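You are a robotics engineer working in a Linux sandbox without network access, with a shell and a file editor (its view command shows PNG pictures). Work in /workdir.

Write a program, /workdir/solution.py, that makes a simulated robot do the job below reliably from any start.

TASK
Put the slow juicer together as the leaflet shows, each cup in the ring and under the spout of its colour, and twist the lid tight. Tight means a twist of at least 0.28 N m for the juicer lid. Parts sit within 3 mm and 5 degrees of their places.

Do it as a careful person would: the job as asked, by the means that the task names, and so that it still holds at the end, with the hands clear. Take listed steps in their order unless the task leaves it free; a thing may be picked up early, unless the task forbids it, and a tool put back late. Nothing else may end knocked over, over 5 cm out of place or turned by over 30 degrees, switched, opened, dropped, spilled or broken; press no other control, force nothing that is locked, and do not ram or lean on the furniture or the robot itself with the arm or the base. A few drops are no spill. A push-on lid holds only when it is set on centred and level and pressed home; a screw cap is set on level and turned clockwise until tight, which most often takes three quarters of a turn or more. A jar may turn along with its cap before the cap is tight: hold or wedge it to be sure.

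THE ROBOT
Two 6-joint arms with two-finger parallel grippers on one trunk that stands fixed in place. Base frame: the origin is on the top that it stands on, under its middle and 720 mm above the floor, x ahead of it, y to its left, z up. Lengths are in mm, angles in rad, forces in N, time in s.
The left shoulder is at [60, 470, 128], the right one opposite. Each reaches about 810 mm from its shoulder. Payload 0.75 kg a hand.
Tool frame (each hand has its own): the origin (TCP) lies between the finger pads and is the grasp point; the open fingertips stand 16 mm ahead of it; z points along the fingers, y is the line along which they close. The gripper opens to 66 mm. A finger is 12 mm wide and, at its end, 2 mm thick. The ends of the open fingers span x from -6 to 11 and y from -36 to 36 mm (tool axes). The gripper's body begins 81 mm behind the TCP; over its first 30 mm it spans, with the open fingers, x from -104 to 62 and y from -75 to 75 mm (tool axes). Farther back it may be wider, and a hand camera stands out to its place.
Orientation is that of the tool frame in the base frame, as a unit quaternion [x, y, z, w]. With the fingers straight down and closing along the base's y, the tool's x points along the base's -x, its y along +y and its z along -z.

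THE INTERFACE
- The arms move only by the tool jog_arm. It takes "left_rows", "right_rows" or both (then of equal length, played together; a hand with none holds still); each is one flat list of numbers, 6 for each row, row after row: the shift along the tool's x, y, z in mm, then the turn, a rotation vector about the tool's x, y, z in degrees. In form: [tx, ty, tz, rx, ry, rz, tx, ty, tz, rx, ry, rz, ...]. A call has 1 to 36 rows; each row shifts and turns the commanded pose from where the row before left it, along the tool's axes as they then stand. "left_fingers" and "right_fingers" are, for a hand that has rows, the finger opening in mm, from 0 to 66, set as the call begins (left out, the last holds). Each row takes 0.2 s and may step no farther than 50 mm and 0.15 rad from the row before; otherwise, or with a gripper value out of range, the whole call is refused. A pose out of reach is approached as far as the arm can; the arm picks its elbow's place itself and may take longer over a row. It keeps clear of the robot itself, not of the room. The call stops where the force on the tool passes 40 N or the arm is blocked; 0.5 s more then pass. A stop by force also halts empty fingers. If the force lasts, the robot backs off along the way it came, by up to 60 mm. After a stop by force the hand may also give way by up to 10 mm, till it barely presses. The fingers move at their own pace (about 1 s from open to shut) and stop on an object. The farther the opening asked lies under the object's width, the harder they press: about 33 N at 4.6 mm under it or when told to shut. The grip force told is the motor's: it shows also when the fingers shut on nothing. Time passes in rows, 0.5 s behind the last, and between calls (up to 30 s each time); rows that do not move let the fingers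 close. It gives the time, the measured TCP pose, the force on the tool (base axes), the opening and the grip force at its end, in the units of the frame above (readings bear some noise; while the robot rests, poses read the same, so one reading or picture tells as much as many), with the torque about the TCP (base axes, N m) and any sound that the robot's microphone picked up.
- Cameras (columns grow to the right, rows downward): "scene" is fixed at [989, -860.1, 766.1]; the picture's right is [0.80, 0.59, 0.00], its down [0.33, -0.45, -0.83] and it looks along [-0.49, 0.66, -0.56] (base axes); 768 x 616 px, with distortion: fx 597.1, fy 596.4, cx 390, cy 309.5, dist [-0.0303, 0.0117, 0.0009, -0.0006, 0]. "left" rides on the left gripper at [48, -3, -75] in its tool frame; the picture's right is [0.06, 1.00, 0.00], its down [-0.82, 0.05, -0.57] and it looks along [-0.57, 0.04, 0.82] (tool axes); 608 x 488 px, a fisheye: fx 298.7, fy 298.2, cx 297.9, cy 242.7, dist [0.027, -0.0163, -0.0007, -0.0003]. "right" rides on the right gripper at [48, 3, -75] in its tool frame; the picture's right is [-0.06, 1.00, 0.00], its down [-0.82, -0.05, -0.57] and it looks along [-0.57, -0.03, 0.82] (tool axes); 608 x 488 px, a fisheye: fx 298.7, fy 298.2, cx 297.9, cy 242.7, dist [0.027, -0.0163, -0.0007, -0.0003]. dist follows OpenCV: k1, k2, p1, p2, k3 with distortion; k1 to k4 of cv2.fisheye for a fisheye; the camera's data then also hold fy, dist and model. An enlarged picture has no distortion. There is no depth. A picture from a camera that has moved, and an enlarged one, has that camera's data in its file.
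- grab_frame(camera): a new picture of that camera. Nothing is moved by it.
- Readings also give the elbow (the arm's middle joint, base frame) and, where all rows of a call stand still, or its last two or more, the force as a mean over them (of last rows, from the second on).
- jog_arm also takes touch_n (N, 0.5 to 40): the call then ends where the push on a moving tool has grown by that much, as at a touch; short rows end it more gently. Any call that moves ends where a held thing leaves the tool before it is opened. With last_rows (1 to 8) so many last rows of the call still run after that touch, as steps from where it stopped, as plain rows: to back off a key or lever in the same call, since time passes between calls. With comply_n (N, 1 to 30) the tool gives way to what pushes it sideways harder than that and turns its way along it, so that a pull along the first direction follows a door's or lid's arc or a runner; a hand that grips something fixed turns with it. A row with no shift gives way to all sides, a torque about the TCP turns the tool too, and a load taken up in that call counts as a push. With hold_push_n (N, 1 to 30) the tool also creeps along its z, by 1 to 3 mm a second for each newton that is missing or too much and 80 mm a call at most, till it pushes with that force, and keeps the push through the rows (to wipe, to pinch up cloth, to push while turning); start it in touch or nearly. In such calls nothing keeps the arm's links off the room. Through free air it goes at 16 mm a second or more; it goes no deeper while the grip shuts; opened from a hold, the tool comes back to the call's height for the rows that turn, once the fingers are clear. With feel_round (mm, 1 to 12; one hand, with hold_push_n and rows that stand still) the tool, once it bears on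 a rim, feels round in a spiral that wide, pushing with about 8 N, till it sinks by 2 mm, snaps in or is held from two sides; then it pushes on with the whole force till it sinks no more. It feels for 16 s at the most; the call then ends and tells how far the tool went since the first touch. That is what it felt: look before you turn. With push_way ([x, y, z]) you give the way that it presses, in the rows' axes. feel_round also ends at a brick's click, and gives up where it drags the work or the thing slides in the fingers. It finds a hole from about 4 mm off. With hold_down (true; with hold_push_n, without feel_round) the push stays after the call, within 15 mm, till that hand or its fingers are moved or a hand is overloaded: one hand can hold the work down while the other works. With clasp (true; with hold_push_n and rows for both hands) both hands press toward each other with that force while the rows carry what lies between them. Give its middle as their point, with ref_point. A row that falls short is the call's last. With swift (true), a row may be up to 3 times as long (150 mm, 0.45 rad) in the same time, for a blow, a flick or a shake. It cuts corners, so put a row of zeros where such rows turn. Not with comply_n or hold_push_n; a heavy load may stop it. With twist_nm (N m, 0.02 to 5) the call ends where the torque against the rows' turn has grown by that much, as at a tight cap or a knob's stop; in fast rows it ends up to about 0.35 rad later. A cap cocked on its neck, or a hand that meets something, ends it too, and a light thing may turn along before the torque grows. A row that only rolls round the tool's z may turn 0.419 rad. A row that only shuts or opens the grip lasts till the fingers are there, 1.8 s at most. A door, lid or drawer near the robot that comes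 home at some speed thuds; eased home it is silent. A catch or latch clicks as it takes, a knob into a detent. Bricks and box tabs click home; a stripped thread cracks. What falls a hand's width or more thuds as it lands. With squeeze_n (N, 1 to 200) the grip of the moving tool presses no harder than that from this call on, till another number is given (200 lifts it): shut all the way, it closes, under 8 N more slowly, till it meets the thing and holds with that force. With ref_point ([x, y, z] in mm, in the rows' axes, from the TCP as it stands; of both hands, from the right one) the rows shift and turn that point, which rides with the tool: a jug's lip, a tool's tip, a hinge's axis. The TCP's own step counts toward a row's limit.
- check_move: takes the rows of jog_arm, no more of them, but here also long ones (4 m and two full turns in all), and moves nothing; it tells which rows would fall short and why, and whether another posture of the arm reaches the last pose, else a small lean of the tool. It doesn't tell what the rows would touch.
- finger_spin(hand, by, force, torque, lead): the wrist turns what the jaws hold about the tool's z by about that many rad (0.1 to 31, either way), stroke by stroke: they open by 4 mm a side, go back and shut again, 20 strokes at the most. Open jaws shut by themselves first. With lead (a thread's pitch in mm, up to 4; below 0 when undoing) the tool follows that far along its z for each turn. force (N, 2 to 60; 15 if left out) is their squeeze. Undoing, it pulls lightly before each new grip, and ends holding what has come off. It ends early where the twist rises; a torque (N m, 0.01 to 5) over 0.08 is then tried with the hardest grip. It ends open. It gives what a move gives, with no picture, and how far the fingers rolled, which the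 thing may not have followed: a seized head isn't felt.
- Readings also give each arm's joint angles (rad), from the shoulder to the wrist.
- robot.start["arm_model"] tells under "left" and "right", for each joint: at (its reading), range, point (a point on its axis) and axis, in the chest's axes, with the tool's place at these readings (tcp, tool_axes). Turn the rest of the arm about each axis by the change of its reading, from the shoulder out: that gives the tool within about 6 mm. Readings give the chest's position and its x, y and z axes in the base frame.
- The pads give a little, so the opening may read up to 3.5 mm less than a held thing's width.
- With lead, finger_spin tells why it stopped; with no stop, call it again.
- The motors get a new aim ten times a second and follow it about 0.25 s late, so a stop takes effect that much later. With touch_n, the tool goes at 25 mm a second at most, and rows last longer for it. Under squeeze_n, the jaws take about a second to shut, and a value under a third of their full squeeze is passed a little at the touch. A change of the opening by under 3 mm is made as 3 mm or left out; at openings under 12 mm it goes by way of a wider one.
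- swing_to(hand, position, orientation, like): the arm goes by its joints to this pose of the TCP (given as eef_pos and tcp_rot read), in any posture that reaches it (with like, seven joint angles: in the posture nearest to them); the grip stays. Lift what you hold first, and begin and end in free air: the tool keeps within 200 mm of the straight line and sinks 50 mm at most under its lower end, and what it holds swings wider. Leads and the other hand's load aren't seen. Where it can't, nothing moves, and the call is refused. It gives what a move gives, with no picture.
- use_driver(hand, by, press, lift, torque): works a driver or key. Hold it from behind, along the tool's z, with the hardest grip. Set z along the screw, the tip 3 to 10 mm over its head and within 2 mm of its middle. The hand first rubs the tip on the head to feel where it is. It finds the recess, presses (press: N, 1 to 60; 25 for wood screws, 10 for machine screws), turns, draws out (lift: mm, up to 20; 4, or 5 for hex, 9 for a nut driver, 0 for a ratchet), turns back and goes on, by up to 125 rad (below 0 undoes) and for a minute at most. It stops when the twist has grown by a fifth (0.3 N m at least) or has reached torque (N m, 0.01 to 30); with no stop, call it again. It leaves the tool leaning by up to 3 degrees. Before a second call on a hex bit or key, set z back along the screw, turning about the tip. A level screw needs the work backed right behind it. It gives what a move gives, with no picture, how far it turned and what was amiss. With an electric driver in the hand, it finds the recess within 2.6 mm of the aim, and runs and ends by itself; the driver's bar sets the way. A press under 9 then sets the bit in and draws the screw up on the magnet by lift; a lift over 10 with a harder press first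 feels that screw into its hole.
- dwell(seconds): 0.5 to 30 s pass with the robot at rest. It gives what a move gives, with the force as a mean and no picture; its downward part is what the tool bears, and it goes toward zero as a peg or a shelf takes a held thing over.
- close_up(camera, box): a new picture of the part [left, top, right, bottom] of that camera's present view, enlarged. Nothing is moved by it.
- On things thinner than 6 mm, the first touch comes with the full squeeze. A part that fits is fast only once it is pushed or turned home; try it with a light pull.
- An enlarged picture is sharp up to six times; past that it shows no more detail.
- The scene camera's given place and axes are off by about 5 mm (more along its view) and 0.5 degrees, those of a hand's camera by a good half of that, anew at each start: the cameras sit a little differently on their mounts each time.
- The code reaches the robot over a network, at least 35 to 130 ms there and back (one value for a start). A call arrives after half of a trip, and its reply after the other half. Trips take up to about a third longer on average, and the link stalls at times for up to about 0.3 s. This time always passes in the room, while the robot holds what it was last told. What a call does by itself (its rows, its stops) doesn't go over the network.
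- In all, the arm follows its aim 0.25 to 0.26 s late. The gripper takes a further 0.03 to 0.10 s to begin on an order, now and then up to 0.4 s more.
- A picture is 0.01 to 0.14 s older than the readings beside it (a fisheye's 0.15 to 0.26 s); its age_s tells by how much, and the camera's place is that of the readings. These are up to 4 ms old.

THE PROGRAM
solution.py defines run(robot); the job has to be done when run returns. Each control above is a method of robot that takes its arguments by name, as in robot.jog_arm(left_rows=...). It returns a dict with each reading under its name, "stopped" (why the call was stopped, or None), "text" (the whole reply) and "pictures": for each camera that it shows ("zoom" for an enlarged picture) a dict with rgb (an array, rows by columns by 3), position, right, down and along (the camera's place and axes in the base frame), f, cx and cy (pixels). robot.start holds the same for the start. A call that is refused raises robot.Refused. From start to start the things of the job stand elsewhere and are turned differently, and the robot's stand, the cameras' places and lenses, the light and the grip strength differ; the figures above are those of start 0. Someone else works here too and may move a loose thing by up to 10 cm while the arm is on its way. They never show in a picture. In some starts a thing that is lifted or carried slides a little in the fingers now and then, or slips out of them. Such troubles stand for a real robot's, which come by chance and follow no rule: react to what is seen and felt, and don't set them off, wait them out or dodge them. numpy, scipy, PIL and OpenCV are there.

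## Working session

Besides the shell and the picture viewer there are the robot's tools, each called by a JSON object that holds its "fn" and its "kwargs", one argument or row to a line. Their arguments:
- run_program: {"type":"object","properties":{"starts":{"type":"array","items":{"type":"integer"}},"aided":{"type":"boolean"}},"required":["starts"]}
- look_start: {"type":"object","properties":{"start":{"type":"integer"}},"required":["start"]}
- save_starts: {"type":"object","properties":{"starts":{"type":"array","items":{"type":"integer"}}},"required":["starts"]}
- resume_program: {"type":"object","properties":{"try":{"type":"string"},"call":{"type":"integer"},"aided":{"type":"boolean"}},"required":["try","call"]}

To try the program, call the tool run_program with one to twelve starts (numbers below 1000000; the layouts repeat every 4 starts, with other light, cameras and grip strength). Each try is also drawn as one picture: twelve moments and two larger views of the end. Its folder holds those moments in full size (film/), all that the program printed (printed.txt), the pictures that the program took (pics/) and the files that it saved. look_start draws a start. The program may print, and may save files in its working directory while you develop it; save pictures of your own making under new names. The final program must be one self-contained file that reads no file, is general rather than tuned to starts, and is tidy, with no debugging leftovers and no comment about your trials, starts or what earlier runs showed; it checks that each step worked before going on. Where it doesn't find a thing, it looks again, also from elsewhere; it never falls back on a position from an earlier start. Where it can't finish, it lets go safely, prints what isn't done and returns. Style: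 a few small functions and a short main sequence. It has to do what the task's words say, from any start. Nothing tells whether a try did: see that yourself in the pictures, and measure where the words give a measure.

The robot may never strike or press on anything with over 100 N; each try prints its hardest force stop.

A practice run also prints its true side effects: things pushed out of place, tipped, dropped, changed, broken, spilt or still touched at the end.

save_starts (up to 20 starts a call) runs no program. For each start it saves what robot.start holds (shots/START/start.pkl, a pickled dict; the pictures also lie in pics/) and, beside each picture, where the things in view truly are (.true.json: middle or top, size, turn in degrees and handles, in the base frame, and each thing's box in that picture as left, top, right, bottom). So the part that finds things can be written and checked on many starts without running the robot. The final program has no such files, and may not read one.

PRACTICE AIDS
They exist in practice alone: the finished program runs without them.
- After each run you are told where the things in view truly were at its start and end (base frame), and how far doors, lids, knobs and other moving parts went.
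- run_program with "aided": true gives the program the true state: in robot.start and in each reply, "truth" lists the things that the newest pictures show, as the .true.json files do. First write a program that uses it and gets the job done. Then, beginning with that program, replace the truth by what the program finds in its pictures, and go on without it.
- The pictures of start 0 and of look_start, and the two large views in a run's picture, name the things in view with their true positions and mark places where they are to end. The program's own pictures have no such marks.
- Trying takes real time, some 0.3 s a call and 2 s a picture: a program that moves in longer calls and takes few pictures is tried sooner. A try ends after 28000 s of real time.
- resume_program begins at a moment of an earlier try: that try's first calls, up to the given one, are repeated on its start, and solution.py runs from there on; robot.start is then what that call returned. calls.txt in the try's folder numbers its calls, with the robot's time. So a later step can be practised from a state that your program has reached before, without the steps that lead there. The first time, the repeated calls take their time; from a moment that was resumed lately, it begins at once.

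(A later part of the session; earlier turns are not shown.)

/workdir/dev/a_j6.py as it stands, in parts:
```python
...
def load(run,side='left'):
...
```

```bash
cd /workdir && cat dev/dbg.py dev/build.sh dev/summ.sh dev/resume.py dev/lib.py dev/mont.py; ls; ls tries 2>/dev/null | tail
```

```text
# ---- development only
import pickle, time, os, traceback
np.set_printoptions(precision=1,suppress=True,linewidth=220)
_LOOKS=[]; _LOG=[None]; _REC=[]; _ROB=[None]
def note(*a):
    if _LOG[0] is None: _LOG[0]=open('log.txt','w')
    r=_ROB[0]
    print(f"[{r.n if r else 0}|{r.t if r else 0:.0f}]",*[f"{x:.2f}" if isinstance(x,(float,np.floating)) else x for x in a],file=_LOG[0],flush=True)
def show(world,views,bodies,others,match,rides,freedoms,good):
    r=_ROB[0]; ims=[]
    for v in views.values():
        im=cv2.cvtColor(v.rgb,cv2.COLOR_RGB2BGR); k=512/im.shape[0]; im=cv2.resize(im,None,fx=k,fy=k,interpolation=cv2.INTER_AREA)[:512]
        for i,b in enumerate(bodies):
            for p in (visible_edges(v,b,list(bodies)+list(others))[1]+.5)*k-.5: cv2.circle(im,(int(p[0]*16),int(p[1]*16)),14,(255,0,255) if i==0 else (0,255,0),-1,cv2.LINE_AA,4)
        ims.append(im)
    cv2.putText(ims[0],str(r.n),(5,25),0,0.9,(0,255,255),2)
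    name=f'look{r.n:04d}'
    while os.path.exists(name+'.jpg'): name+='b'
    cv2.imwrite(name+'.jpg',np.hstack(ims),[1,88])
    b=bodies[0]; t=r.truth.get(b.name); m=r.truth.get('motor')
    pc=lambda x:'--' if np.isnan(x) else f'{x*99:.0f}'
    note(' look' if good else ' BADLOOK',b.name,'|'.join((a.side[0] if a else 's')+':'+pc(row[0])+'/'+','.join(pc(x) for x in row[1:] if not np.isnan(x)) for a,row in zip(views,match)),
         *[np.round([norm((f.moved*f.spread)[:3]),norm((f.moved*f.spread)[3:])/DEG],1) for f in [*rides,*freedoms]],
         *(['est',np.r_[apply(b.T,[0,0,b.shape.height/2])[:2]-world.parts['motor'].T[:2,3],b.T[2,3],lean(b.T)/DEG],'TRUE',np.r_[np.subtract(t['centre'][:2],m['centre'][:2]),t['foot_top_z'][0],t.get('tilt',0)]] if t and m and 'motor' in world.parts else []))
def snapshot(world):
    return dict(parts={n:p.T for n,p in world.parts.items()},stack=[p.name for p in world.stack],scene=world.scene.T,
            arms=[{k:v for k,v in vars(a).items() if k not in('robot','held')}|{'held':a.held and a.held.name} for a in world.arms])
def checkpoint(world,tag,**more):
    r=_ROB[0]; note('CHECKPOINT',tag,r.n)
    pickle.dump(snapshot(world)|more|{'start':bare(r.start)},open(f'state{r.n:04d}.pkl','wb'))
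_look=World.look
def look(world,views,bodies,loose=(),**kw):
    r=_ROB[0]; keys=list(views.values())
    _LOOKS.append(snapshot(world)|dict(n=r.n,kw={k:len(v) for k,v in kw.items()},bodies=[b.name for b in bodies],loose=[([keys.index(m) if m in keys else m.name for m in g[0]],*g[1:]) for g in loose],
        views={a and a.side:dict(T=v.T,focal=v.focal,middle=v.middle,model=v.model,dist=v.dist,n=v.n) for a,v in views.items()},truth=dict(r.truth)))
    return _look(world,views,bodies,loose,**kw)
World.look=look
_view=World.view
def view(world,*a):
    v=_view(world,*a); v.n=_ROB[0].n; return v
World.view=view
def restore(robot,blob):
    import base64,zlib
    start,st=pickle.loads(zlib.decompress(base64.b64decode(blob)))
    for p in start['pictures'].values(): p['rgb']=np.zeros(p['rgb'],np.uint8)
    robot.start=start; robot.n=st['n']; world=World(robot)
    world.parts={n:Body(SHAPES[n],T,n) for n,T in st['parts'].items()}; world.stack=[world.parts[n] for n in st['stack']]; world.scene.T=st['scene']
    for a,d in zip(world.arms,st['arms']): vars(a).update(d); a.held=world.parts.get(d['held'])
    return world,st
class Spy:
    def __init__(s,r): s.r=r; s.start=r.start; s.Refused=r.Refused; s.n=0; s.t=0; s.truth={}; s.keep('start',{},r.start)
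    def keep(s,k,a,o):
        s.t=o.get('time_s',s.t)
        for t in o.get('truth') or []: s.truth[t['name'].replace('juicer ','')]=t
        _REC.append((k,a,{x:({c:{y:z for y,z in p.items() if y!='rgb'} for c,p in v.items()} if x=='pictures' else v) for x,v in o.items()}))
    def __getattr__(s,k):
        def f(**a):
            o=getattr(s.r,k)(**a); s.n+=1; s.keep(k,a,o)
            if o.get('stopped'): note('STOPPED',o['stopped'])
            extra=[l for l in o['text'].split('\n') if l and not l.startswith(('left_','right_','chest','time_s','left joints','right joints','taken','truth','stops so far')) and 'times; it has' not in l and l!=o.get('stopped')]
            if extra: note('TEXT',str(extra)[:400])
            return o
        return f
_run=run
def run(robot):
    _ROB[0]=Spy(robot)
    try: _run(_ROB[0])
    except Exception as e: note('EXC',traceback.format_exc()); print('EXC',repr(e)[:150])
    finally: pickle.dump(_REC,open('rec.pkl','wb')); pickle.dump(_LOOKS,open('looks.pkl','wb')); note('cpu',time.process_time())
def bare(o): return {x:({c:{y:z for y,z in p.items() if y!='rgb'} for c,p in v.items()} if x=='pictures' else v) for x,v in o.items()}
#!/bin/bash
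# build.sh MAIN [final]
cd /workdir/dev
if [ "$2" = final ]; then cat p[1-8]*.py $1 | grep -v '#DBG' > ../solution.py; else cat p[1-8]*.py $1 dbg.py > ../solution.py; fi
python3 -m py_compile ../solution.py && wc -l ../solution.py
#!/bin/bash
# short summary of runs with prefix
for d in /workdir/runs/$1_start*; do echo "== $(basename $d) $(tail -1 $d/log.txt) badlooks $(grep -c BADLOOK $d/log.txt) linedup $(grep -c 'lined up' $d/log.txt) strokes $(grep -c '\] stroke' $d/log.txt) mingap $(grep -o 'gap [-0-9.]*' $d/log.txt | cut -d' ' -f2 | sort -n | head -1)"; grep 'TROUBLE\|TEXT\|STOPPED\|Error\|Trouble:\|Refused:' $d/log.txt | grep -v 'torque grew' | cut -c1-${2:-200} | head -${3:-8}; done
"""resume.py RUN N MAIN: build solution.py that restores state N of that run and calls go(world, st) from MAIN."""
import sys,pickle,zlib,base64,glob,os,py_compile
run,n,main=sys.argv[1],int(sys.argv[2]),sys.argv[3]
d='/workdir/runs/'+run
st=pickle.load(open(f'{d}/state{n:04d}.pkl','rb')); st['n']=n
s=run.split('start')[1].split('_')[0]
rec=pickle.load(open(d+'/rec.pkl','rb'))
start=st.get('start') or rec[0][2]
import numpy as np
start=dict(start); start.pop('truth',None); start['pictures']={c:dict(p,rgb={'scene':(616,768,3)}.get(c,(488,608,3))) for c,p in start['pictures'].items()}
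blob=base64.b64encode(zlib.compress(pickle.dumps((start,st)))).decode()
src=''.join(open(f).read() for f in sorted(glob.glob('/workdir/dev/p[1-9]_*.py')))+open('/workdir/dev/'+main).read()
src+=f'\nBLOB={blob!r}\ndef run(robot):\n    go(*restore(robot,BLOB))\n'+open('/workdir/dev/dbg.py').read()
open('/workdir/solution.py','w').write(src); py_compile.compile('/workdir/solution.py',doraise=True); print('built',len(src))
import glob,pickle,sys,time,json
sys.path.insert(0,'/workdir/dev')
for f in sorted(glob.glob('/workdir/dev/p[1-8]*.py')): exec(compile(open(f).read(),f,'exec'))
from mont import mont
def note(*a): print(*[f"{x:.2f}" if isinstance(x,(float,np.floating)) else x for x in a])
def show(*a): pass
np.set_printoptions(precision=2,suppress=True,linewidth=200)
def overlay(view,bodies,others=(),crop=None,col=(0,255,0),scale=1):
    im=cv2.cvtColor(view.rgb,cv2.COLOR_RGB2BGR).copy()
    if scale!=1: im=cv2.resize(im,None,fx=scale,fy=scale,interpolation=cv2.INTER_CUBIC)
    allp=[]
    for b in bodies:
        _,px,_=visible_edges(view,b,list(bodies)+list(others)); px=(px+.5)*scale-.5; allp.append(px)
        for p in px: cv2.circle(im,(int(round(p[0]*16)),int(round(p[1]*16))),16,col,-1,cv2.LINE_AA,4)
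    if crop:
        p=np.concatenate(allp); c=(p.min(0)+p.max(0))/2; h=max((np.ptp(p[:,0]))/1.25,np.ptp(p[:,1]))/2*crop
        s=614/(2*h)
        im=cv2.warpAffine(im,np.array([[s,0,384-s*c[0]],[0,s,307-s*c[1]]]),(768,614),flags=cv2.INTER_LINEAR)
    return im
def nm(t): return t['name'].replace('juicer ','')
def truth_pose(t): return pose([*t['centre'][:2],t['foot_top_z'][0]],UP*t['yaw']*DEG)

def pics(run):
    """call number -> picture dict with rgb"""
    rec=pickle.load(open(f'/workdir/runs/{run}/rec.pkl','rb'))
    files=sorted(f for f in glob.glob(f'/workdir/runs/{run}/pics/*.png') if '/000_' not in f)
    calls=[n for n,(k,a,o) in enumerate(rec) if n and o.get('pictures')]
    return rec,dict(zip(calls,files))
def pic(rec,files,n):
    p=dict(list(rec[n][2]['pictures'].values())[0]); p['rgb']=cv2.imread(files[n])[...,::-1].copy(); return p

def mkview(d):
    v=View.__new__(View); v.T=d['T'].copy(); v.focal,v.middle,v.model,v.dist=d['focal'],d['middle'],d['model'],d['dist']
    v.rgb=cv2.imread(d['file'])[...,::-1].copy(); v.size=np.array(v.rgb.shape[1::-1]); v.blurs={}; v.maps={}; v.tone=np.log(v.rgb.astype('f')+40); return v
def looks(run): return {l['n']:l for l in pickle.load(open(f'/workdir/tmp/looks_{run}.pkl','rb'))}
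def load_world(run,n):
    st=pickle.load(open(f'/workdir/runs/{run}/state{n:04d}.pkl','rb'))
    start=dict(st.get('start') or pickle.load(open(f'/workdir/runs/{run}/rec.pkl','rb'))[0][2])
    start['pictures']={c:dict(p,rgb=np.zeros({'scene':(616,768,3)}.get(c,(488,608,3)),np.uint8)) for c,p in start['pictures'].items()}
    class R: pass
    r=R(); r.start=start; world=World(r); put_state(world,st); return world,st
def put_state(world,st):
    world.parts={n:Body(SHAPES[n],T.copy(),n) for n,T in st['parts'].items()}; world.stack=[world.parts[n] for n in st['stack']]; world.scene.T=st['scene']
    for a,d in zip(world.arms,st['arms']): vars(a).update(d); a.held=world.parts.get(d['held'])
def rd(o,side): return pose(o[side+'_eef_pos'],Rotation.from_quat(o[side+'_tcp_rot']).as_rotvec())
def df(a,b): return np.r_[a[:3,3]-b[:3,3],rotvec(a@inv(b))/DEG]
import sys,cv2,numpy as np
def mont(ims,cols,w,out='/workdir/tmp/a.png'):
    ims=[cv2.imread(i) if isinstance(i,str) else i for i in ims]
    h=int(w*0.8)
    ims=[cv2.resize(i,(w,h),interpolation=cv2.INTER_AREA) for i in ims]
    while len(ims)%cols: ims.append(np.zeros_like(ims[0]))
    cv2.imwrite(out,np.vstack([np.hstack(ims[i:i+cols]) for i in range(0,len(ims),cols)]))
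if __name__=='__main__': mont(sys.argv[3:],int(sys.argv[1]),int(sys.argv[2]))
__pycache__
dev
old
pics
runs
shots
solution.py
start0
tmp
```

```bash
cd /workdir && dev/summ.sh 020 160 6; grep -h "PLAN drum" runs/020_start*/log.txt | cut -c1-100 | head -30
```

```text
== 020_start0 [471|587] cpu 119.52 badlooks 6 linedup 7 strokes 2 mingap 28
[30|37] TROUBLE the juice cup is not where it should be
== 020_start1 [314|418] cpu 97.52 badlooks 10 linedup 4 strokes 0 mingap 28
[212|241] TROUBLE the strainer does not sit in its place
[229|272] TROUBLE the strainer is not where it should be
[258|318] TROUBLE the strainer is not where it should be
[280|358] TROUBLE the strainer is not where it should be
[308|406] TROUBLE the fingers missed the strainer
<run_path>.Trouble: the strainer could not be put in its place
== 020_start2 [230|302] cpu 67.14 badlooks 2 linedup 2 strokes 0 mingap 28
[122|144] STOPPED stopped in row 3 (right hand): the force on the tool passed its limit at 42 N (the readings are from after the stop); the commanded pose is no
[122|144] TROUBLE stopped in row 3 (right hand): the force on the tool passed its limit at 42 N (the readings are from after the stop); the commanded pose is no
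[148|180] STOPPED stopped in row 3 (right hand): the force on the tool passed its limit at 41 N (the readings are from after the stop); the commanded pose is no
[148|180] TROUBLE stopped in row 3 (right hand): the force on the tool passed its limit at 41 N (the readings are from after the stop); the commanded pose is no
[173|215] STOPPED stopped in row 3 (right hand): the force on the tool passed its limit at 40 N (the readings are from after the stop); the commanded pose is no
[173|215] TROUBLE stopped in row 3 (right hand): the force on the tool passed its limit at 40 N (the readings are from after the stop); the commanded pose is no
== 020_start3 [492|617] cpu 114.96 badlooks 0 linedup 7 strokes 2 mingap 28
== 020_start4 [399|435] cpu 121.32 badlooks 17 linedup 6 strokes 0 mingap 28
[26|34] TROUBLE the juice cup is not where it should be
[330|352] TROUBLE the strainer does not sit in its place
[343|379] TROUBLE the strainer is not where it should be
<run_path>.Trouble: the strainer was not found
== 020_start6 [251|348] cpu 58.76 badlooks 0 linedup 2 strokes 0 mingap 28
[141|183] STOPPED stopped in row 2 (right hand): the force on the tool passed its limit at 45 N (the readings are from after the stop); the commanded pose is no
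[141|183] TROUBLE stopped in row 2 (right hand): the force on the tool passed its limit at 45 N (the readings are from after the stop); the commanded pose is no
[166|221] STOPPED stopped in row 3 (right hand): the force on the tool passed its limit at 42 N (the readings are from after the stop); the commanded pose is no
[166|221] TROUBLE stopped in row 3 (right hand): the force on the tool passed its limit at 42 N (the readings are from after the stop); the commanded pose is no
[191|259] STOPPED stopped in row 2 (right hand): the force on the tool passed its limit at 43 N (the readings are from after the stop); the commanded pose is no
[191|259] TROUBLE stopped in row 2 (right hand): the force on the tool passed its limit at 43 N (the readings are from after the stop); the commanded pose is no
== 020_start7 [558|701] cpu 130.24 badlooks 4 linedup 9 strokes 2 mingap 28
== 020_start8 [409|502] cpu 106.92 badlooks 9 linedup 5 strokes 0 mingap 28
[321|353] TROUBLE the auger does not sit in its place
[345|392] TROUBLE the auger is not where it should be
[374|433] TROUBLE the auger is not where it should be
[393|465] TROUBLE the auger is not where it should be
[406|490] TROUBLE the auger is not where it should be
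<run_path>.Trouble: the auger could not be put in its place
[124|148] PLAN drum 0.63 right 50.12 49.73 45.00 -1
[100|117] PLAN drum 0.71 right 55.46 44.96 45.00 -1
[101|114] PLAN drum 0.84 right 69.64 57.14 60.00 -1
[129|155] PLAN drum 0.84 right 70.60 58.08 60.00 -1
[155|190] PLAN drum 0.85 right 70.82 58.44 60.00 -1
[180|225] PLAN drum 0.85 right 71.06 58.78 60.00 -1
[205|265] PLAN drum 0.86 right 72.03 58.92 60.00 -1
[124|136] PLAN drum 0.69 right 50.84 48.64 45.00 -1
[126|148] PLAN drum 0.63 right 50.93 49.56 45.00 -1
[120|154] PLAN drum 0.95 right 80.63 68.72 60.00 1
[148|194] PLAN drum 0.94 right 80.84 68.98 60.00 1
[173|232] PLAN drum 0.94 right 81.20 68.88 60.00 1
[198|270] PLAN drum 0.94 right 81.57 69.14 60.00 1
[227|311] PLAN drum 0.94 right 81.66 69.33 60.00 1
[119|141] PLAN drum 0.68 right 51.31 48.51 45.00 -1
[108|118] PLAN drum 0.63 right 49.84 49.32 45.00 -1
```

```bash
cd /workdir && awk '/CHECKPOINT drum/{f=1} f{print; n++} n>32{exit}' runs/020_start2/log.txt | cut -c1-220
```

```text
[100|114] CHECKPOINT drum 100
[101|114]  look drum s:81/ est [ -84.3 -323.     8.5    0. ] TRUE [ -85. -324.    8.    0.]
[101|114] PLAN drum 0.84 right 69.64 57.14 60.00 -1
[102|116] travel left gap 28 up 20.00 0.00 q [-0.8 -0.1  1.6  0.   0.8 -0. ] 0
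[104|119]   arrived [ 0.2 -0.9 -0.3  0.1 -0.3 -0. ]
[105|119]  look drum l:68/78,63,80,97 [2.7 0.4] est [ -84.5 -323.3    8.     0. ] TRUE [ -85. -324.    8.    0.]
[106|122] travel right gap 28 up 20.00 0.00 q [-0.2  0.1  2.   1.2  1.2 -2. ] 0
[108|126]   arrived [ 1.2  0.8  1.4 -0.   0.1  0.1]
[110|126]  look drum s:80/95,74|r:85/81,80,75,73,66 [0.9 0.6] [0.5 0.2] [0.9 0. ] est [ -84.7 -323.6    7.6    0. ] TRUE [ -85. -324.    8.    0.]
[113|129]  look drum s:80/95,78|r:76/71,87,70,82,61 [1.6 0.2] [0.3 0. ] [0.8 0. ] est [ -84.5 -323.4    7.9    0. ] TRUE [ -85. -324.    8.    0.]
[115|134]       steer [ 16.7   0.    9.8 -12.4 -17.9  -7.8] [ 0. -0.  0.] [ 4.4 -3.9  6.8  0.9 -0.4 -0.8] [-3.1 -5.  18.2]
[116|136]       steer [13.   4.2  9.3 -8.9 -8.8 -6.6] [0. 0. 0.] [ 4.5 -3.7  6.8  0.2 -0.9 -0.9] [ 0.7 -7.8 24. ]
[117|137]       steer [ 9.  10.6  5.1 -8.3  4.1 -0.5] [0. 0. 0.] [ 4.5 -2.9  6.9  0.3 -1.  -0.7] [ 2.3 -9.1 28.4]
[118|138]       steer [  7.7   9.4   5.6 -10.6   2.3   2.7] [0. 0. 0.] [ 1.9  2.   6.6  0.6 -0.6  0.1] [ 0.1 -7.6 31.6]
[119|139]       steer [  0.    7.5   0.  -17.4  -5.9   9.9] [-0.  0. -0.] [ 1.9  1.9  6.   0.6 -0.1 -0.3] [-1.2 -7.  37.7]
[121|139]  BADLOOK drum s:46/96,78|r:46/57,80,64,88,50 [1.3 0.2] [3.1 0.7] [0.3 0. ] est [ -84.  -320.4    7.2    0. ] TRUE [ -85. -317.    8.    0.]
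[121|139]  look drum s:82/96,77|r:66/58,82,64,88,55 [1.1 0.2] [0.9 0.1] [0.7 0. ] est [ -84.7 -316.6    7.6    0. ] TRUE [ -85. -317.    8.    0.]
[122|144] STOPPED stopped in row 3 (right hand): the force on the tool passed its limit at 42 N (the readings are from after the stop); the commanded pose is now the measured one
[122|144] TROUBLE stopped in row 3 (right hand): the force on the tool passed its limit at 42 N (the readings are from after the stop); the commanded pose is now the measured one
[122|144] CHECKPOINT trouble 122
[125|149] travel right gap 28 up 0.00 0.00 q [ 0.  -0.4  1.6  0.   1.7  0. ] 0.01
[127|155]   arrived [-0.6  1.  -0.3 -0.2 -0.2  0.1]
[128|155]  look drum r:85/77,85,89 [2.2 0.1] est [ -84.7 -316.6    7.6    0. ] TRUE [ -85. -316.    8.    0.]
[129|155]  look drum s:80/ est [ -84.3 -315.7    8.2    0. ] TRUE [ -85. -316.    8.    0.]
[129|155] PLAN drum 0.84 right 70.60 58.08 60.00 -1
[131|158] travel right gap 28 up 0.00 0.00 q [-0.2  0.1  2.   1.2  1.2 -2. ] 0
[133|164]   arrived [-0.6  0.8  0.8  0.4  0.   0.2]
[135|164]  look drum s:82/95,76|r:81/82,80,66,74,70 [1.2 0.1] [0.3 0.1] [0.2 0. ] est [ -84.8 -316.4    7.6    0. ] TRUE [ -85. -316.    8.    0.]
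[137|169]       steer [ 3.1  0.   0.  -7.4 12.6 -0.5] [ 0.3 -0.  -0. ] [ 0.1 -0.4 -1.1  0.5  0.3  0.4] [ 0.  -0.2  1.2]
[139|169]  look drum s:81/94,75|r:72/70,80,78,78,64 [0.4 0.2] [0.5 0.6] [0.2 0. ] est [ -84.6 -316.1    7.9    0. ] TRUE [ -85. -316.    8.    0.]
[141|174]       steer [  9.7   7.2   0.  -11.7  -5.5  -0.6] [ 0.  0. -0.] [ 2.6 -2.   5.9  0.9 -0.3 -0.4] [-5.2 -4.1 17.1]
[142|175]       steer [ 8.7  4.8  5.  -8.3 -8.9 -3.2] [0. 0. 0.] [ 2.8 -2.   5.8  0.8 -0.3 -0.3] [-4.7 -7.1 23.2]
[143|176]       steer [ 8.6  3.8  6.5 -7.1 -9.3 -2.8] [0. 0. 0.] [ 2.9 -1.7  5.5  0.5 -0.5 -0.4] [-3.7 -6.6 27.7]
```

```bash
cd /workdir && for s in 0 1 3 4 7 8; do echo "== $s"; awk '/CHECKPOINT strainer/{f=1} /CHECKPOINT auger|TROUBLE the strainer/{f=0} f' runs/020_start$s/log.txt | grep "PLAN\|grasp miss\|width\|OFF\|lined up" | cut -c1-80 | sed 's/strainer//; s/  */ /g' | tail -22 | tr '\n' ';' ; echo; done
```

```text
== 0
[183|212] PLAN 1.37 left 11.92 -32.62 62.00 1;[198|233] grasp miss [ 0.9 -0.3 0.6 -0. -0.5 0. ];[199|236] width 6.20;[207|246] OFF [ 4.7 104.8 4.4] [6.6 6.9];[213|253] OFF [ 1.6 26.6 3.3] [2.4 4.4];[213|253] CHECKPOINT lined up 213;[225|264] OFF [ 0.2 11.4 0.7] [0.7 0.1];[231|271] OFF [ 0.5 -0. 0.1] [-0.2 -0.5];
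== 1
[157|179] PLAN 1.57 left 3.47 -31.68 62.00 1;[176|203] grasp miss [ 0.8 1.2 -3.1 0.3 0.9 0.9];[177|205] width 6.90;[185|215] OFF [ 4.1 109.2 3.6] [5.7 5.5];[191|223] OFF [ 1.8 26.7 2.9] [3.1 4.2];[191|223] CHECKPOINT lined up 191;[202|233] OFF [ 1. 13.2 2. ] [0.8 1.5];[206|235] OFF [ 1.1 12.4 2.9] [1.5 2.6];[212|241] OFF [ 1.4 10.7 1.9] [0.9 3.3];
== 3
[186|202] PLAN 1.20 left -67.13 -81.42 62.00 -1;[202|224] grasp miss [-1.2 -0.2 -0.9 0.2 0.2 -0.4];[203|226] width 5.20;[211|238] OFF [ 0.9 105.1 3.9] [-5.2 0.9];[218|246] OFF [ 2.3 22.1 3.3] [-6. -0.8];[218|246] CHECKPOINT lined up 218;[224|250] OFF [1.1 9.5 1.9] [-1.5 0.5];[230|256] OFF [ 0.1 -0. 0. ] [-0.1 0. ];
== 4
[270|285] PLAN 1.74 left -57.47 -62.35 62.00 1;[288|309] grasp miss [ 0.3 0.6 -1.9 0. 0.4 0. ];[289|312] width 7.00;[297|322] OFF [ 2.3 106.2 2.4] [4.4 1.9];[305|331] OFF [ 1.3 23.9 2.4] [2.4 2.6];[306|334] CHECKPOINT lined up 306;[316|340] OFF [ 1.8 15.8 0.6] [-1. 0.8];[320|343] OFF [ 1.9 15.7 0.7] [-1.2 0.4];[324|346] OFF [ 0.8 11.6 4.4] [ 4.9 -0.9];[330|352] OFF [ 2. 10.6 1.7] [ 3.8 -0.3];
== 7
[176|211] PLAN 1.39 left -56.95 -61.46 62.00 1;[192|233] grasp miss [ 0.5 -1. -0.2 0.3 0.2 -0.5];[193|235] width 5.00;[201|249] OFF [ 5.3 107.9 3.3] [5.3 7.4];[207|257] OFF [ 1.5 27.2 3.4] [3.7 2.9];[208|260] CHECKPOINT lined up 208;[215|264] OFF [0.9 9.3 1. ] [0.7 1.8];[221|270] OFF [ 0.4 -0. 0.1] [-0. 0.4];
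== 8
[169|182] PLAN 1.79 left 12.25 -32.21 62.00 1;[184|202] grasp miss [ 1.1 -1.1 -0.3 0.1 -0.2 -0. ];[185|204] width 6.60;[193|214] OFF [ 1.4 106.8 4. ] [3.7 4.2];[199|221] OFF [ 1.8 25.8 3.2] [2.1 4.7];[199|221] CHECKPOINT lined up 199;[210|231] OFF [ 1.7 11.6 1.3] [-0.8 2.4];[216|237] OFF [ 0.1 -0. 0. ] [0.1 0. ];
```

```bash
cd /workdir && for s in 0 4; do awk '/CHECKPOINT juice cup/{f=1} f{print; n++} n>13{exit}' runs/020_start$s/log.txt | cut -c1-200; echo; done; grep -n "" runs/020_start8/log.txt | awk -F'[][|]' '$2>=305 && $2<=325' | cut -c1-230 | grep -v "steer\|lower"; cat runs/020_start0/printed.txt | head; ls runs/020_start0 | grep -v "look\|state"
```

```text
[21|8] CHECKPOINT juice cup 21
[22|8]  look juice cup s:95/ est [  70.1 -359.2    6.3    0. ] TRUE [  67. -360.    8.    0.]
[22|8] PLAN juice cup 0.46 right 6.49 67.32 30.00 1
[23|30] travel right gap 28 up 0.00 0.00 q [ 0.1 -0.   1.8  0.   0.8 -0. ] 0
[25|34]   arrived [ 0.4  0.1 -3.  -0.3  0.2 -0.2]
[27|34]  look juice cup s:94/85,44|r:89/56,76 [2.1 1.4] [1.1 0. ] [1.4 0. ] est [  71.9 -360.8    8.7    0. ] TRUE [  67. -360.    8.    0.]
[30|37]  BADLOOK juice cup s:11/83,47|r:28/62,99,68 [1.3 0.5] [1.6 0. ] [0.4 0. ] est [  71.5 -362.3    8.9    0. ] TRUE [  68. -307.    8.    0.]
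[30|37]  BADLOOK juice cup s:17/83,46|r:37/62,99,75 [2.3 0.8] [0.5 0. ] [0.4 0. ] est [  57.3 -368.2   16.3    0. ] TRUE [  68. -307.    8.    0.]
[30|37] TROUBLE the juice cup is not where it should be
[30|37] CHECKPOINT trouble 30
[30|37] travel right gap 28 up 20.00 0.00 q [ 0.  -0.4  1.6  0.   1.7  0. ] 0.01
[32|44]   arrived [-3.6 -0.6 -1.7 -0.2  0.4  0.4]
[33|44]  BADLOOK drum r:87/81,38,55,45 [2.3 0.7] est [ -67.3 -291.5    8.     0. ] TRUE [ -71. -290.    8.    0.]
[33|44]  BADLOOK drum r:87/81,35,58,40 [2.4 0.7] est [ -67.3 -291.5    8.     0. ] TRUE [ -71. -290.    8.    0.]

[17|7] CHECKPOINT juice cup 17
[18|7]  look juice cup s:94/ est [  66.2 -359.2    8.1    0. ] TRUE [  67. -360.    8.    0.]
[18|7] PLAN juice cup 0.44 right 6.88 67.43 30.00 1
[19|27] travel right gap 28 up 0.00 0.00 q [ 0.1 -0.   1.8 -0.   0.8 -0. ] 0
[21|31]   arrived [ 0.4 -0.9 -1.4 -0.1 -0.1 -0.2]
[23|31]  look juice cup s:93/79,72|r:73/81,86,60 [4.6 1.7] [0.4 0. ] [0.7 0. ] est [  66.2 -359.1    8.2    0. ] TRUE [  67. -360.    8.    0.]
[26|34]  BADLOOK juice cup s:14/79,78|r:24/82,92,58 [1.2 0.1] [1.2 0. ] [0.6 0. ] est [  66.  -358.1    7.8    0. ] TRUE [  35. -300.    8.    0.]
[26|34]  BADLOOK juice cup s:16/80,77|r:35/82,94,58 [1.4 0.1] [0.6 0. ] [0.6 0. ] est [  70.9 -344.2    5.4    0. ] TRUE [  35. -300.    8.    0.]
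[26|34] TROUBLE the juice cup is not where it should be
[26|34] CHECKPOINT trouble 26
[26|34] travel right gap 28 up 20.00 0.00 q [ 0.  -0.4  1.6  0.   1.7  0. ] 0.01
[28|41]   arrived [-0.6  0.8  0.4  0.1 -0.   0.2]
[29|41]  look drum r:72/63,28,60,59 [1.7 0.9] est [ -71.6 -288.8    8.     0. ] TRUE [ -71. -290.    8.    0.]
[30|41]  look juice cup s:22/ est [  62.2 -363.    22.9    0. ] TRUE [  35. -300.    8.    0.]

290:[305|334]  look auger s:67/77,74,79,90|l:82/69,79,73,54,61|r:62/86,83 [0.1 0. ] [0.3 0. ] [0.6 1.1] [0.6 0. ] [0. 0.] est [ -1.7  -0.9 149.8   3.4] TRUE [ -2.  -1. 148.   3.]
291:[305|334]   OFF auger [ 0.6 10.8  3.4] [0.5 0.3]
296:[310|341]  look auger s:73/78,75,80,89|l:85/75,78,71,64,38|r:62/87,82 [0.4 0. ] [0.6 0. ] [0.3 1.2] [0.9 0. ] [0.1 0.1] est [ -1.9  -1.  149.4   3.5] TRUE [ -2.  -1. 148.   3.]
297:[310|341]   OFF auger [ 0.5 10.4  3.5] [0.4 0.4]
302:[315|347]  look auger s:76/80,74,79,90|l:83/69,77,73,54,35|r:68/29,82,88 [0.3 0. ] [0.5 0.1] [0.1 0.9] [0.4 0. ] [0.1 0.1] est [ -0.5  -0.3 137.9   0.6] TRUE [ -1.   0. 139.   0.]
303:[315|347]   OFF auger [ 0.4 -1.1  0.6] [-0.4  0.1]
304:[321|353]  BADLOOK auger s:45/77,46,49,93|l:29/67,36,33,68,76|r:41/60,31,47,99,53 [0.7 0.1] [3.7 1.2] [0.8 0.3] [0.5 0. ] [0.1 0.2] est [  0.4   0.3 139.1   0.3] TRUE [ -2.  -1. 146.   3.]
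305:[321|353]  look auger s:75/77,46,48,92|l:64/66,30,30,71,87|r:70/70,29,51,99,44 [0.9 0.1] [1.  0.6] [1.1 0.4] [0.2 0. ] [0.5 0.1] est [ -1.4  -1.  148.3   3.2] TRUE [ -2.  -1. 146.   3.]
306:[321|353]   OFF auger [0.7 9.3 3.2] [0.5 0.4]
307:[321|353] TROUBLE the auger does not sit in its place
308:[321|353] CHECKPOINT trouble 321
309:[324|364] travel right gap 28 up 0.00 0.00 q [ 0.  -0.4  1.6  0.   1.7  0. ] 0.01
trying again: the juice cup is not where it should be
done
calls.txt
film
film.png
log.txt
pics
printed.txt
rec.pkl
solution.py
```

```bash
cd /workdir && sed -n 270,325p runs/020_start8/log.txt | cut -c1-190; python3 - <<'E'
import pickle
rec=pickle.load(open('/workdir/runs/020_start8/rec.pkl','rb'))
for n,(k,a,o) in enumerate(rec):
    if 312<=n<=346 and o.get('truth'):
        t={x['name'].replace('juicer ',''):x for x in o['truth']}
        print(n,k,[(m,t[m]['centre'],t[m].get('tilt'),t[m]['yaw']) for m in('drum','strainer','auger') if m in t])
E
```

```text
[289|312]       steer [ 19.  -10.8  24.4 -47.5 -45.5  72.2] [0. 0. 0.] [-0.6 -2.6  2.4  0.8 -0.3  7.1] [ 4.5  0.7 12. ]
[289|312]    lower 26.26 7.47
[292|312]  look auger s:76/80,72,82,86|l:72/73,73,71,53,87|r:60/82,94 [0. 0.] [0.2 0. ] [0.2 1.8] [0.3 0. ] [0. 0.] est [ -1.   -1.4 166.1   2.4] TRUE [ -1.  -1. 165.   2.]
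[292|312]   OFF auger [ 0.2 27.1  2.4] [-0.1  0.2]
[293|315]       steer [ 13.8  -4.1   0.  -64.8  -7.6  77.5] [ 0.  0. -0.] [ 0.6 -0.5 -1.1  2.1 -1.2  5.6] [ 2.2 -0.9 13.3]
[293|315]    lower 26.04 5.37
[294|319]       steer [ 17.5  -1.7   0.  -72.2  -7.2  90.7] [ 0.  0. -0.] [-1.3 -1.7  2.   1.1 -1.   8.5] [ 2.7 -1.2 12.6]
[294|319]    lower 25.56 7.44
[297|319]  look auger s:79/80,73,80,84|l:69/74,76,72,60,82|r:65/87,91 [0.1 0. ] [0.4 0. ] [0.3 2. ] [0.2 0. ] [0. 0.] est [ -1.9  -1.4 165.8   3.3] TRUE [ -2.  -1. 164.   3.]
[297|319]   OFF auger [ 0.3 26.8  3.3] [-0.1  0.3]
[298|323]       steer [ 10.1  -3.7   0.  -59.9  -1.   91.3] [ 0.  0. -0.] [-1.7 -2.3 -4.9  1.8 -1.5  6.2] [ 1.7 -2.2 10.2]
[298|323]    lower 21.88 0.80
[299|326]       steer [ 17.4   0.   16.9 -65.6 -32.   92. ] [0. 0. 0.] [-1.8 -1.3  2.   2.1 -1.4  9.3] [ 2.5 -0.7 10.9]
[299|326]    lower 17.88 1.40
[300|330]       steer [ 14.    0.   16.9 -57.7 -25.4  70.1] [0. 0. 0.] [-1.8 -0.5  0.2  1.7 -1.3  7.4] [ 4.7  1.1 13. ]
[300|330]    lower 12.09 0.81
[301|332]       steer [  8.1   0.   19.1 -38.1 -22.5  47.9] [0. 0. 0.] [-0.3 -0.2  3.5  1.7 -1.9  6.2] [ 7.5  3.3 14. ]
[301|332]    lower 9.61 2.16
[302|334]       steer [ 0.   0.  16.8  0.9 -9.9 10.3] [-0.  0.  0.] [-0.2  0.5  5.6  2.2 -2.1  6. ] [ 7.8  4.6 15.6]
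[302|334]    lower 9.24 7.75
[305|334]  look auger s:67/77,74,79,90|l:82/69,79,73,54,61|r:62/86,83 [0.1 0. ] [0.3 0. ] [0.6 1.1] [0.6 0. ] [0. 0.] est [ -1.7  -0.9 149.8   3.4] TRUE [ -2.  -1. 148.   3.]
[305|334]   OFF auger [ 0.6 10.8  3.4] [0.5 0.3]
[306|339]       steer [  0.   -4.3   0.  -21.5  17.4  55.3] [-0. -0. -0.] [-0.   1.4 -1.5  2.4 -2.2  6.5] [12.5  9.1 13.4]
[306|339]    lower 9.25 2.62
[307|341]       steer [ 0.   0.  15.2 -3.7 -5.3  6.5] [-0.  0.  0.] [-1.   0.4  5.9  2.4 -2.1  5.2] [15.  11.8 16.2]
[307|341]    lower 9.11 8.47
[310|341]  look auger s:73/78,75,80,89|l:85/75,78,71,64,38|r:62/87,82 [0.4 0. ] [0.6 0. ] [0.3 1.2] [0.9 0. ] [0.1 0.1] est [ -1.9  -1.  149.4   3.5] TRUE [ -2.  -1. 148.   3.]
[310|341]   OFF auger [ 0.5 10.4  3.5] [0.4 0.4]
[311|344]       steer [  0.    0.    0.  -22.9   7.2  50.7] [-0.  0. -0.] [-2.9 -0.6 -0.9  2.3 -2.5  4.1] [12.5 10.9 14. ]
[311|344]    lower 9.50 6.57
[312|347]       steer [  0.   34.2 -53.5 -25.7  68.6  38.9] [ -0.  24. -16.] [-1.1 -1.2 -5.9  0.3  0.8  4.1] [ 3.3  0.2 14.4]
[312|347]    lower -2.39 0.38
[315|347]  look auger s:76/80,74,79,90|l:83/69,77,73,54,35|r:68/29,82,88 [0.3 0. ] [0.5 0.1] [0.1 0.9] [0.4 0. ] [0.1 0.1] est [ -0.5  -0.3 137.9   0.6] TRUE [ -1.   0. 139.   0.]
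[315|347]   OFF auger [ 0.4 -1.1  0.6] [-0.4  0.1]
[321|353]  BADLOOK auger s:45/77,46,49,93|l:29/67,36,33,68,76|r:41/60,31,47,99,53 [0.7 0.1] [3.7 1.2] [0.8 0.3] [0.5 0. ] [0.1 0.2] est [  0.4   0.3 139.1   0.3] TRUE [ -2.  -1. 146.   3.]
[321|353]  look auger s:75/77,46,48,92|l:64/66,30,30,71,87|r:70/70,29,51,99,44 [0.9 0.1] [1.  0.6] [1.1 0.4] [0.2 0. ] [0.5 0.1] est [ -1.4  -1.  148.3   3.2] TRUE [ -2.  -1. 146.   3.]
[321|353]   OFF auger [0.7 9.3 3.2] [0.5 0.4]
[321|353] TROUBLE the auger does not sit in its place
[321|353] CHECKPOINT trouble 321
[324|364] travel right gap 28 up 0.00 0.00 q [ 0.  -0.4  1.6  0.   1.7  0. ] 0.01
[326|369]   arrived [-0.1  0.6 -0.5  0.2 -0.2 -0.2]
[327|369]  look motor r:81/94,67,71,93 [1.8 0.4] est [0. 0. 0. 0.] TRUE [0. 0. 0. 0.]
[328|369]  look auger s:58/ est [  2.1  -0.6 139.3   3.2] TRUE [  0.   0. 139.   0.]
[328|369] travel left gap 28 up 0.00 0.00 q [ 0.  -0.4  1.6  0.   1.7  0. ] 0.01
[330|375]   arrived [-0.2  2.3  0.9 -0.1 -0.2 -0. ]
[332|375]  look auger s:55/ est [-212.7  106.     6.3    0. ] TRUE [  0.   0. 139.   0.]
[333|375]  look auger s:49/ est [-219.8  109.3    3.6    0. ] TRUE [  0.   0. 139.   0.]
[334|375]  look auger s:56/ est [-209.8  101.9   10.2    0. ] TRUE [  0.   0. 139.   0.]
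[335|375]  look auger s:46/ est [-224.9  155.9    9.7    0. ] TRUE [  0.   0. 139.   0.]
[336|375]  look auger s:42/ est [-155.5  -87.1    9.1    0. ] TRUE [  0.   0. 139.   0.]
[336|375] PLAN auger 14.76 left -134.87 -22.15 55.00 1
[337|378] travel right gap 28 up 0.00 0.00 q [ 0.8 -0.3  1.8  0.   0.8 -0. ] 0
[339|383]   arrived [ 0.3 -1.1 -3.6 -0.3 -0.1 -0.2]
[340|383]  look drum r:72/75,73,81,74,68,46,82 [2.6 0.4] est [ -0.8  -0.8 123.6   0.1] TRUE [ -1.   0. 125.   0.]
[341|385] travel left gap 28 up 0.00 0.00 q [-0.7  0.4  1.6 -1.   1.5  1.9] 0
[343|392]   arrived [-0.4  0.5  0.2  0.2 -0.3 -0. ]
312 jog_arm [('drum', [469.0, -50.0, 168.0], 0, 88.0), ('strainer', [469.0, -50.0, 167.0], 0, 58.0), ('auger', [469.0, -50.0, 182.0], 0, 88.0)]
313 close_up [('drum', [469.0, -50.0, 168.0], 0, 88.0), ('strainer', [469.0, -50.0, 167.0], 0, 58.0), ('auger', [469.0, -50.0, 182.0], 0, 88.0)]
314 close_up [('drum', [469.0, -50.0, 168.0], 0, 88.0), ('strainer', [469.0, -50.0, 167.0], 0, 58.0), ('auger', [469.0, -50.0, 182.0], 0, 88.0)]
315 grab_frame [('drum', [469.0, -50.0, 168.0], 0, 88.0), ('strainer', [469.0, -50.0, 167.0], 0, 58.0), ('auger', [469.0, -50.0, 182.0], 0, 88.0)]
316 jog_arm [('drum', [469.0, -50.0, 168.0], 0, 88.0), ('strainer', [469.0, -50.0, 167.0], 0, 58.0), ('auger', [469.0, -50.0, 182.0], 0, 88.0)]
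317 jog_arm [('drum', [469.0, -50.0, 168.0], 0, 88.0), ('strainer', [469.0, -50.0, 167.0], 0, 58.0), ('auger', [470.0, -50.0, 182.0], 1, 87.0)]
318 jog_arm [('drum', [465.0, -55.0, 176.0], 9, 90.0), ('strainer', [465.0, -55.0, 175.0], 9, 57.0), ('auger', [468.0, -51.0, 192.0], 3, 89.0)]
319 close_up [('drum', [465.0, -55.0, 176.0], 9, 90.0), ('strainer', [465.0, -55.0, 175.0], 9, 57.0), ('auger', [468.0, -51.0, 192.0], 3, 89.0)]
320 close_up [('drum', [465.0, -55.0, 176.0], 9, 90.0), ('strainer', [465.0, -55.0, 175.0], 9, 57.0), ('auger', [468.0, -51.0, 192.0], 3, 89.0)]
321 grab_frame [('drum', [465.0, -55.0, 176.0], 9, 90.0), ('strainer', [465.0, -55.0, 175.0], 9, 57.0), ('auger', [468.0, -51.0, 192.0], 3, 89.0)]
322 jog_arm [('drum', [464.0, -55.0, 177.0], 9, 90.0), ('strainer', [465.0, -55.0, 176.0], 9, 57.0), ('auger', [468.0, -51.0, 193.0], 3, 89.0)]
323 jog_arm [('drum', [464.0, -55.0, 177.0], 9, 90.0), ('strainer', [465.0, -55.0, 176.0], 9, 57.0), ('auger', [468.0, -51.0, 193.0], 3, 89.0)]
324 jog_arm [('drum', [469.0, -50.0, 168.0], 0, 89.0), ('strainer', [469.0, -50.0, 167.0], 0, 55.0), ('auger', [470.0, -50.0, 182.0], 0, 90.0)]
325 jog_arm [('drum', [469.0, -50.0, 168.0], 0, 89.0), ('strainer', [469.0, -50.0, 167.0], 0, 55.0), ('auger', [470.0, -50.0, 182.0], 0, 90.0)]
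326 jog_arm [('drum', [469.0, -50.0, 168.0], 0, 89.0), ('strainer', [469.0, -50.0, 167.0], 0, 55.0), ('auger', [470.0, -50.0, 182.0], 0, 90.0)]
327 grab_frame [('drum', [469.0, -50.0, 168.0], 0, 89.0), ('strainer', [469.0, -50.0, 167.0], 0, 55.0), ('auger', [470.0, -50.0, 182.0], 0, 90.0)]
328 close_up [('drum', [469.0, -50.0, 168.0], 0, 89.0), ('strainer', [469.0, -50.0, 167.0], 0, 55.0), ('auger', [470.0, -50.0, 182.0], 0, 90.0)]
329 jog_arm [('drum', [469.0, -50.0, 168.0], 0, 89.0), ('strainer', [469.0, -50.0, 167.0], 0, 55.0), ('auger', [470.0, -50.0, 182.0], 0, 90.0)]
330 jog_arm [('drum', [469.0, -50.0, 168.0], 0, 89.0), ('strainer', [469.0, -50.0, 167.0], 0, 55.0), ('auger', [470.0, -50.0, 182.0], 0, 90.0)]
331 grab_frame [('drum', [469.0, -50.0, 168.0], 0, 89.0), ('strainer', [469.0, -50.0, 167.0], 0, 55.0), ('auger', [470.0, -50.0, 182.0], 0, 90.0)]
332 close_up [('drum', [469.0, -50.0, 168.0], 0, 89.0), ('strainer', [469.0, -50.0, 167.0], 0, 55.0), ('auger', [470.0, -50.0, 182.0], 0, 90.0)]
333 close_up [('drum', [469.0, -50.0, 168.0], 0, 89.0), ('strainer', [469.0, -50.0, 167.0], 0, 55.0), ('auger', [470.0, -50.0, 182.0], 0, 90.0)]
334 close_up [('drum', [469.0, -50.0, 168.0], 0, 89.0), ('strainer', [469.0, -50.0, 167.0], 0, 55.0), ('auger', [470.0, -50.0, 182.0], 0, 90.0)]
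335 close_up [('drum', [469.0, -50.0, 168.0], 0, 89.0), ('strainer', [469.0, -50.0, 167.0], 0, 55.0), ('auger', [470.0, -50.0, 182.0], 0, 90.0)]
336 close_up [('drum', [469.0, -50.0, 168.0], 0, 89.0), ('strainer', [469.0, -50.0, 167.0], 0, 55.0), ('auger', [470.0, -50.0, 182.0], 0, 90.0)]
337 jog_arm [('drum', [469.0, -50.0, 168.0], 0, 89.0), ('strainer', [469.0, -50.0, 167.0], 0, 55.0), ('auger', [470.0, -50.0, 182.0], 0, 90.0)]
338 jog_arm [('drum', [469.0, -50.0, 168.0], 0, 89.0), ('strainer', [469.0, -50.0, 167.0], 0, 55.0), ('auger', [470.0, -50.0, 182.0], 0, 90.0)]
339 jog_arm [('drum', [469.0, -50.0, 168.0], 0, 89.0), ('strainer', [469.0, -50.0, 167.0], 0, 55.0), ('auger', [470.0, -50.0, 182.0], 0, 90.0)]
340 grab_frame [('drum', [469.0, -50.0, 168.0], 0, 89.0), ('strainer', [469.0, -50.0, 167.0], 0, 55.0), ('auger', [470.0, -50.0, 182.0], 0, 90.0)]
341 jog_arm [('drum', [469.0, -50.0, 168.0], 0, 89.0), ('strainer', [469.0, -50.0, 167.0], 0, 55.0), ('auger', [470.0, -50.0, 182.0], 0, 90.0)]
342 jog_arm [('drum', [469.0, -50.0, 168.0], 0, 89.0), ('strainer', [469.0, -50.0, 167.0], 0, 55.0), ('auger', [470.0, -50.0, 182.0], 0, 90.0)]
343 jog_arm [('drum', [469.0, -50.0, 168.0], 0, 89.0), ('strainer', [469.0, -50.0, 167.0], 0, 55.0), ('auger', [470.0, -50.0, 182.0], 0, 90.0)]
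344 close_up [('drum', [469.0, -50.0, 168.0], 0, 89.0), ('strainer', [469.0, -50.0, 167.0], 0, 55.0), ('auger', [470.0, -50.0, 182.0], 0, 90.0)]
345 grab_frame [('drum', [469.0, -50.0, 168.0], 0, 89.0), ('strainer', [469.0, -50.0, 167.0], 0, 55.0), ('auger', [470.0, -50.0, 182.0], 0, 90.0)]
346 jog_arm [('drum', [469.0, -50.0, 168.0], 0, 89.0), ('strainer', [469.0, -50.0, 167.0], 0, 55.0), ('auger', [470.0, -50.0, 182.0], 0, 90.0)]
```

```bash
cd /workdir && python3 - <<'E'
import cv2,numpy as np
ims=[cv2.imread('runs/020_start8/'+f) for f in('look0315.jpg','look0321b.jpg')]
cv2.imwrite('tmp/a.png',np.vstack(ims))
E
```

```text
(no output)
```

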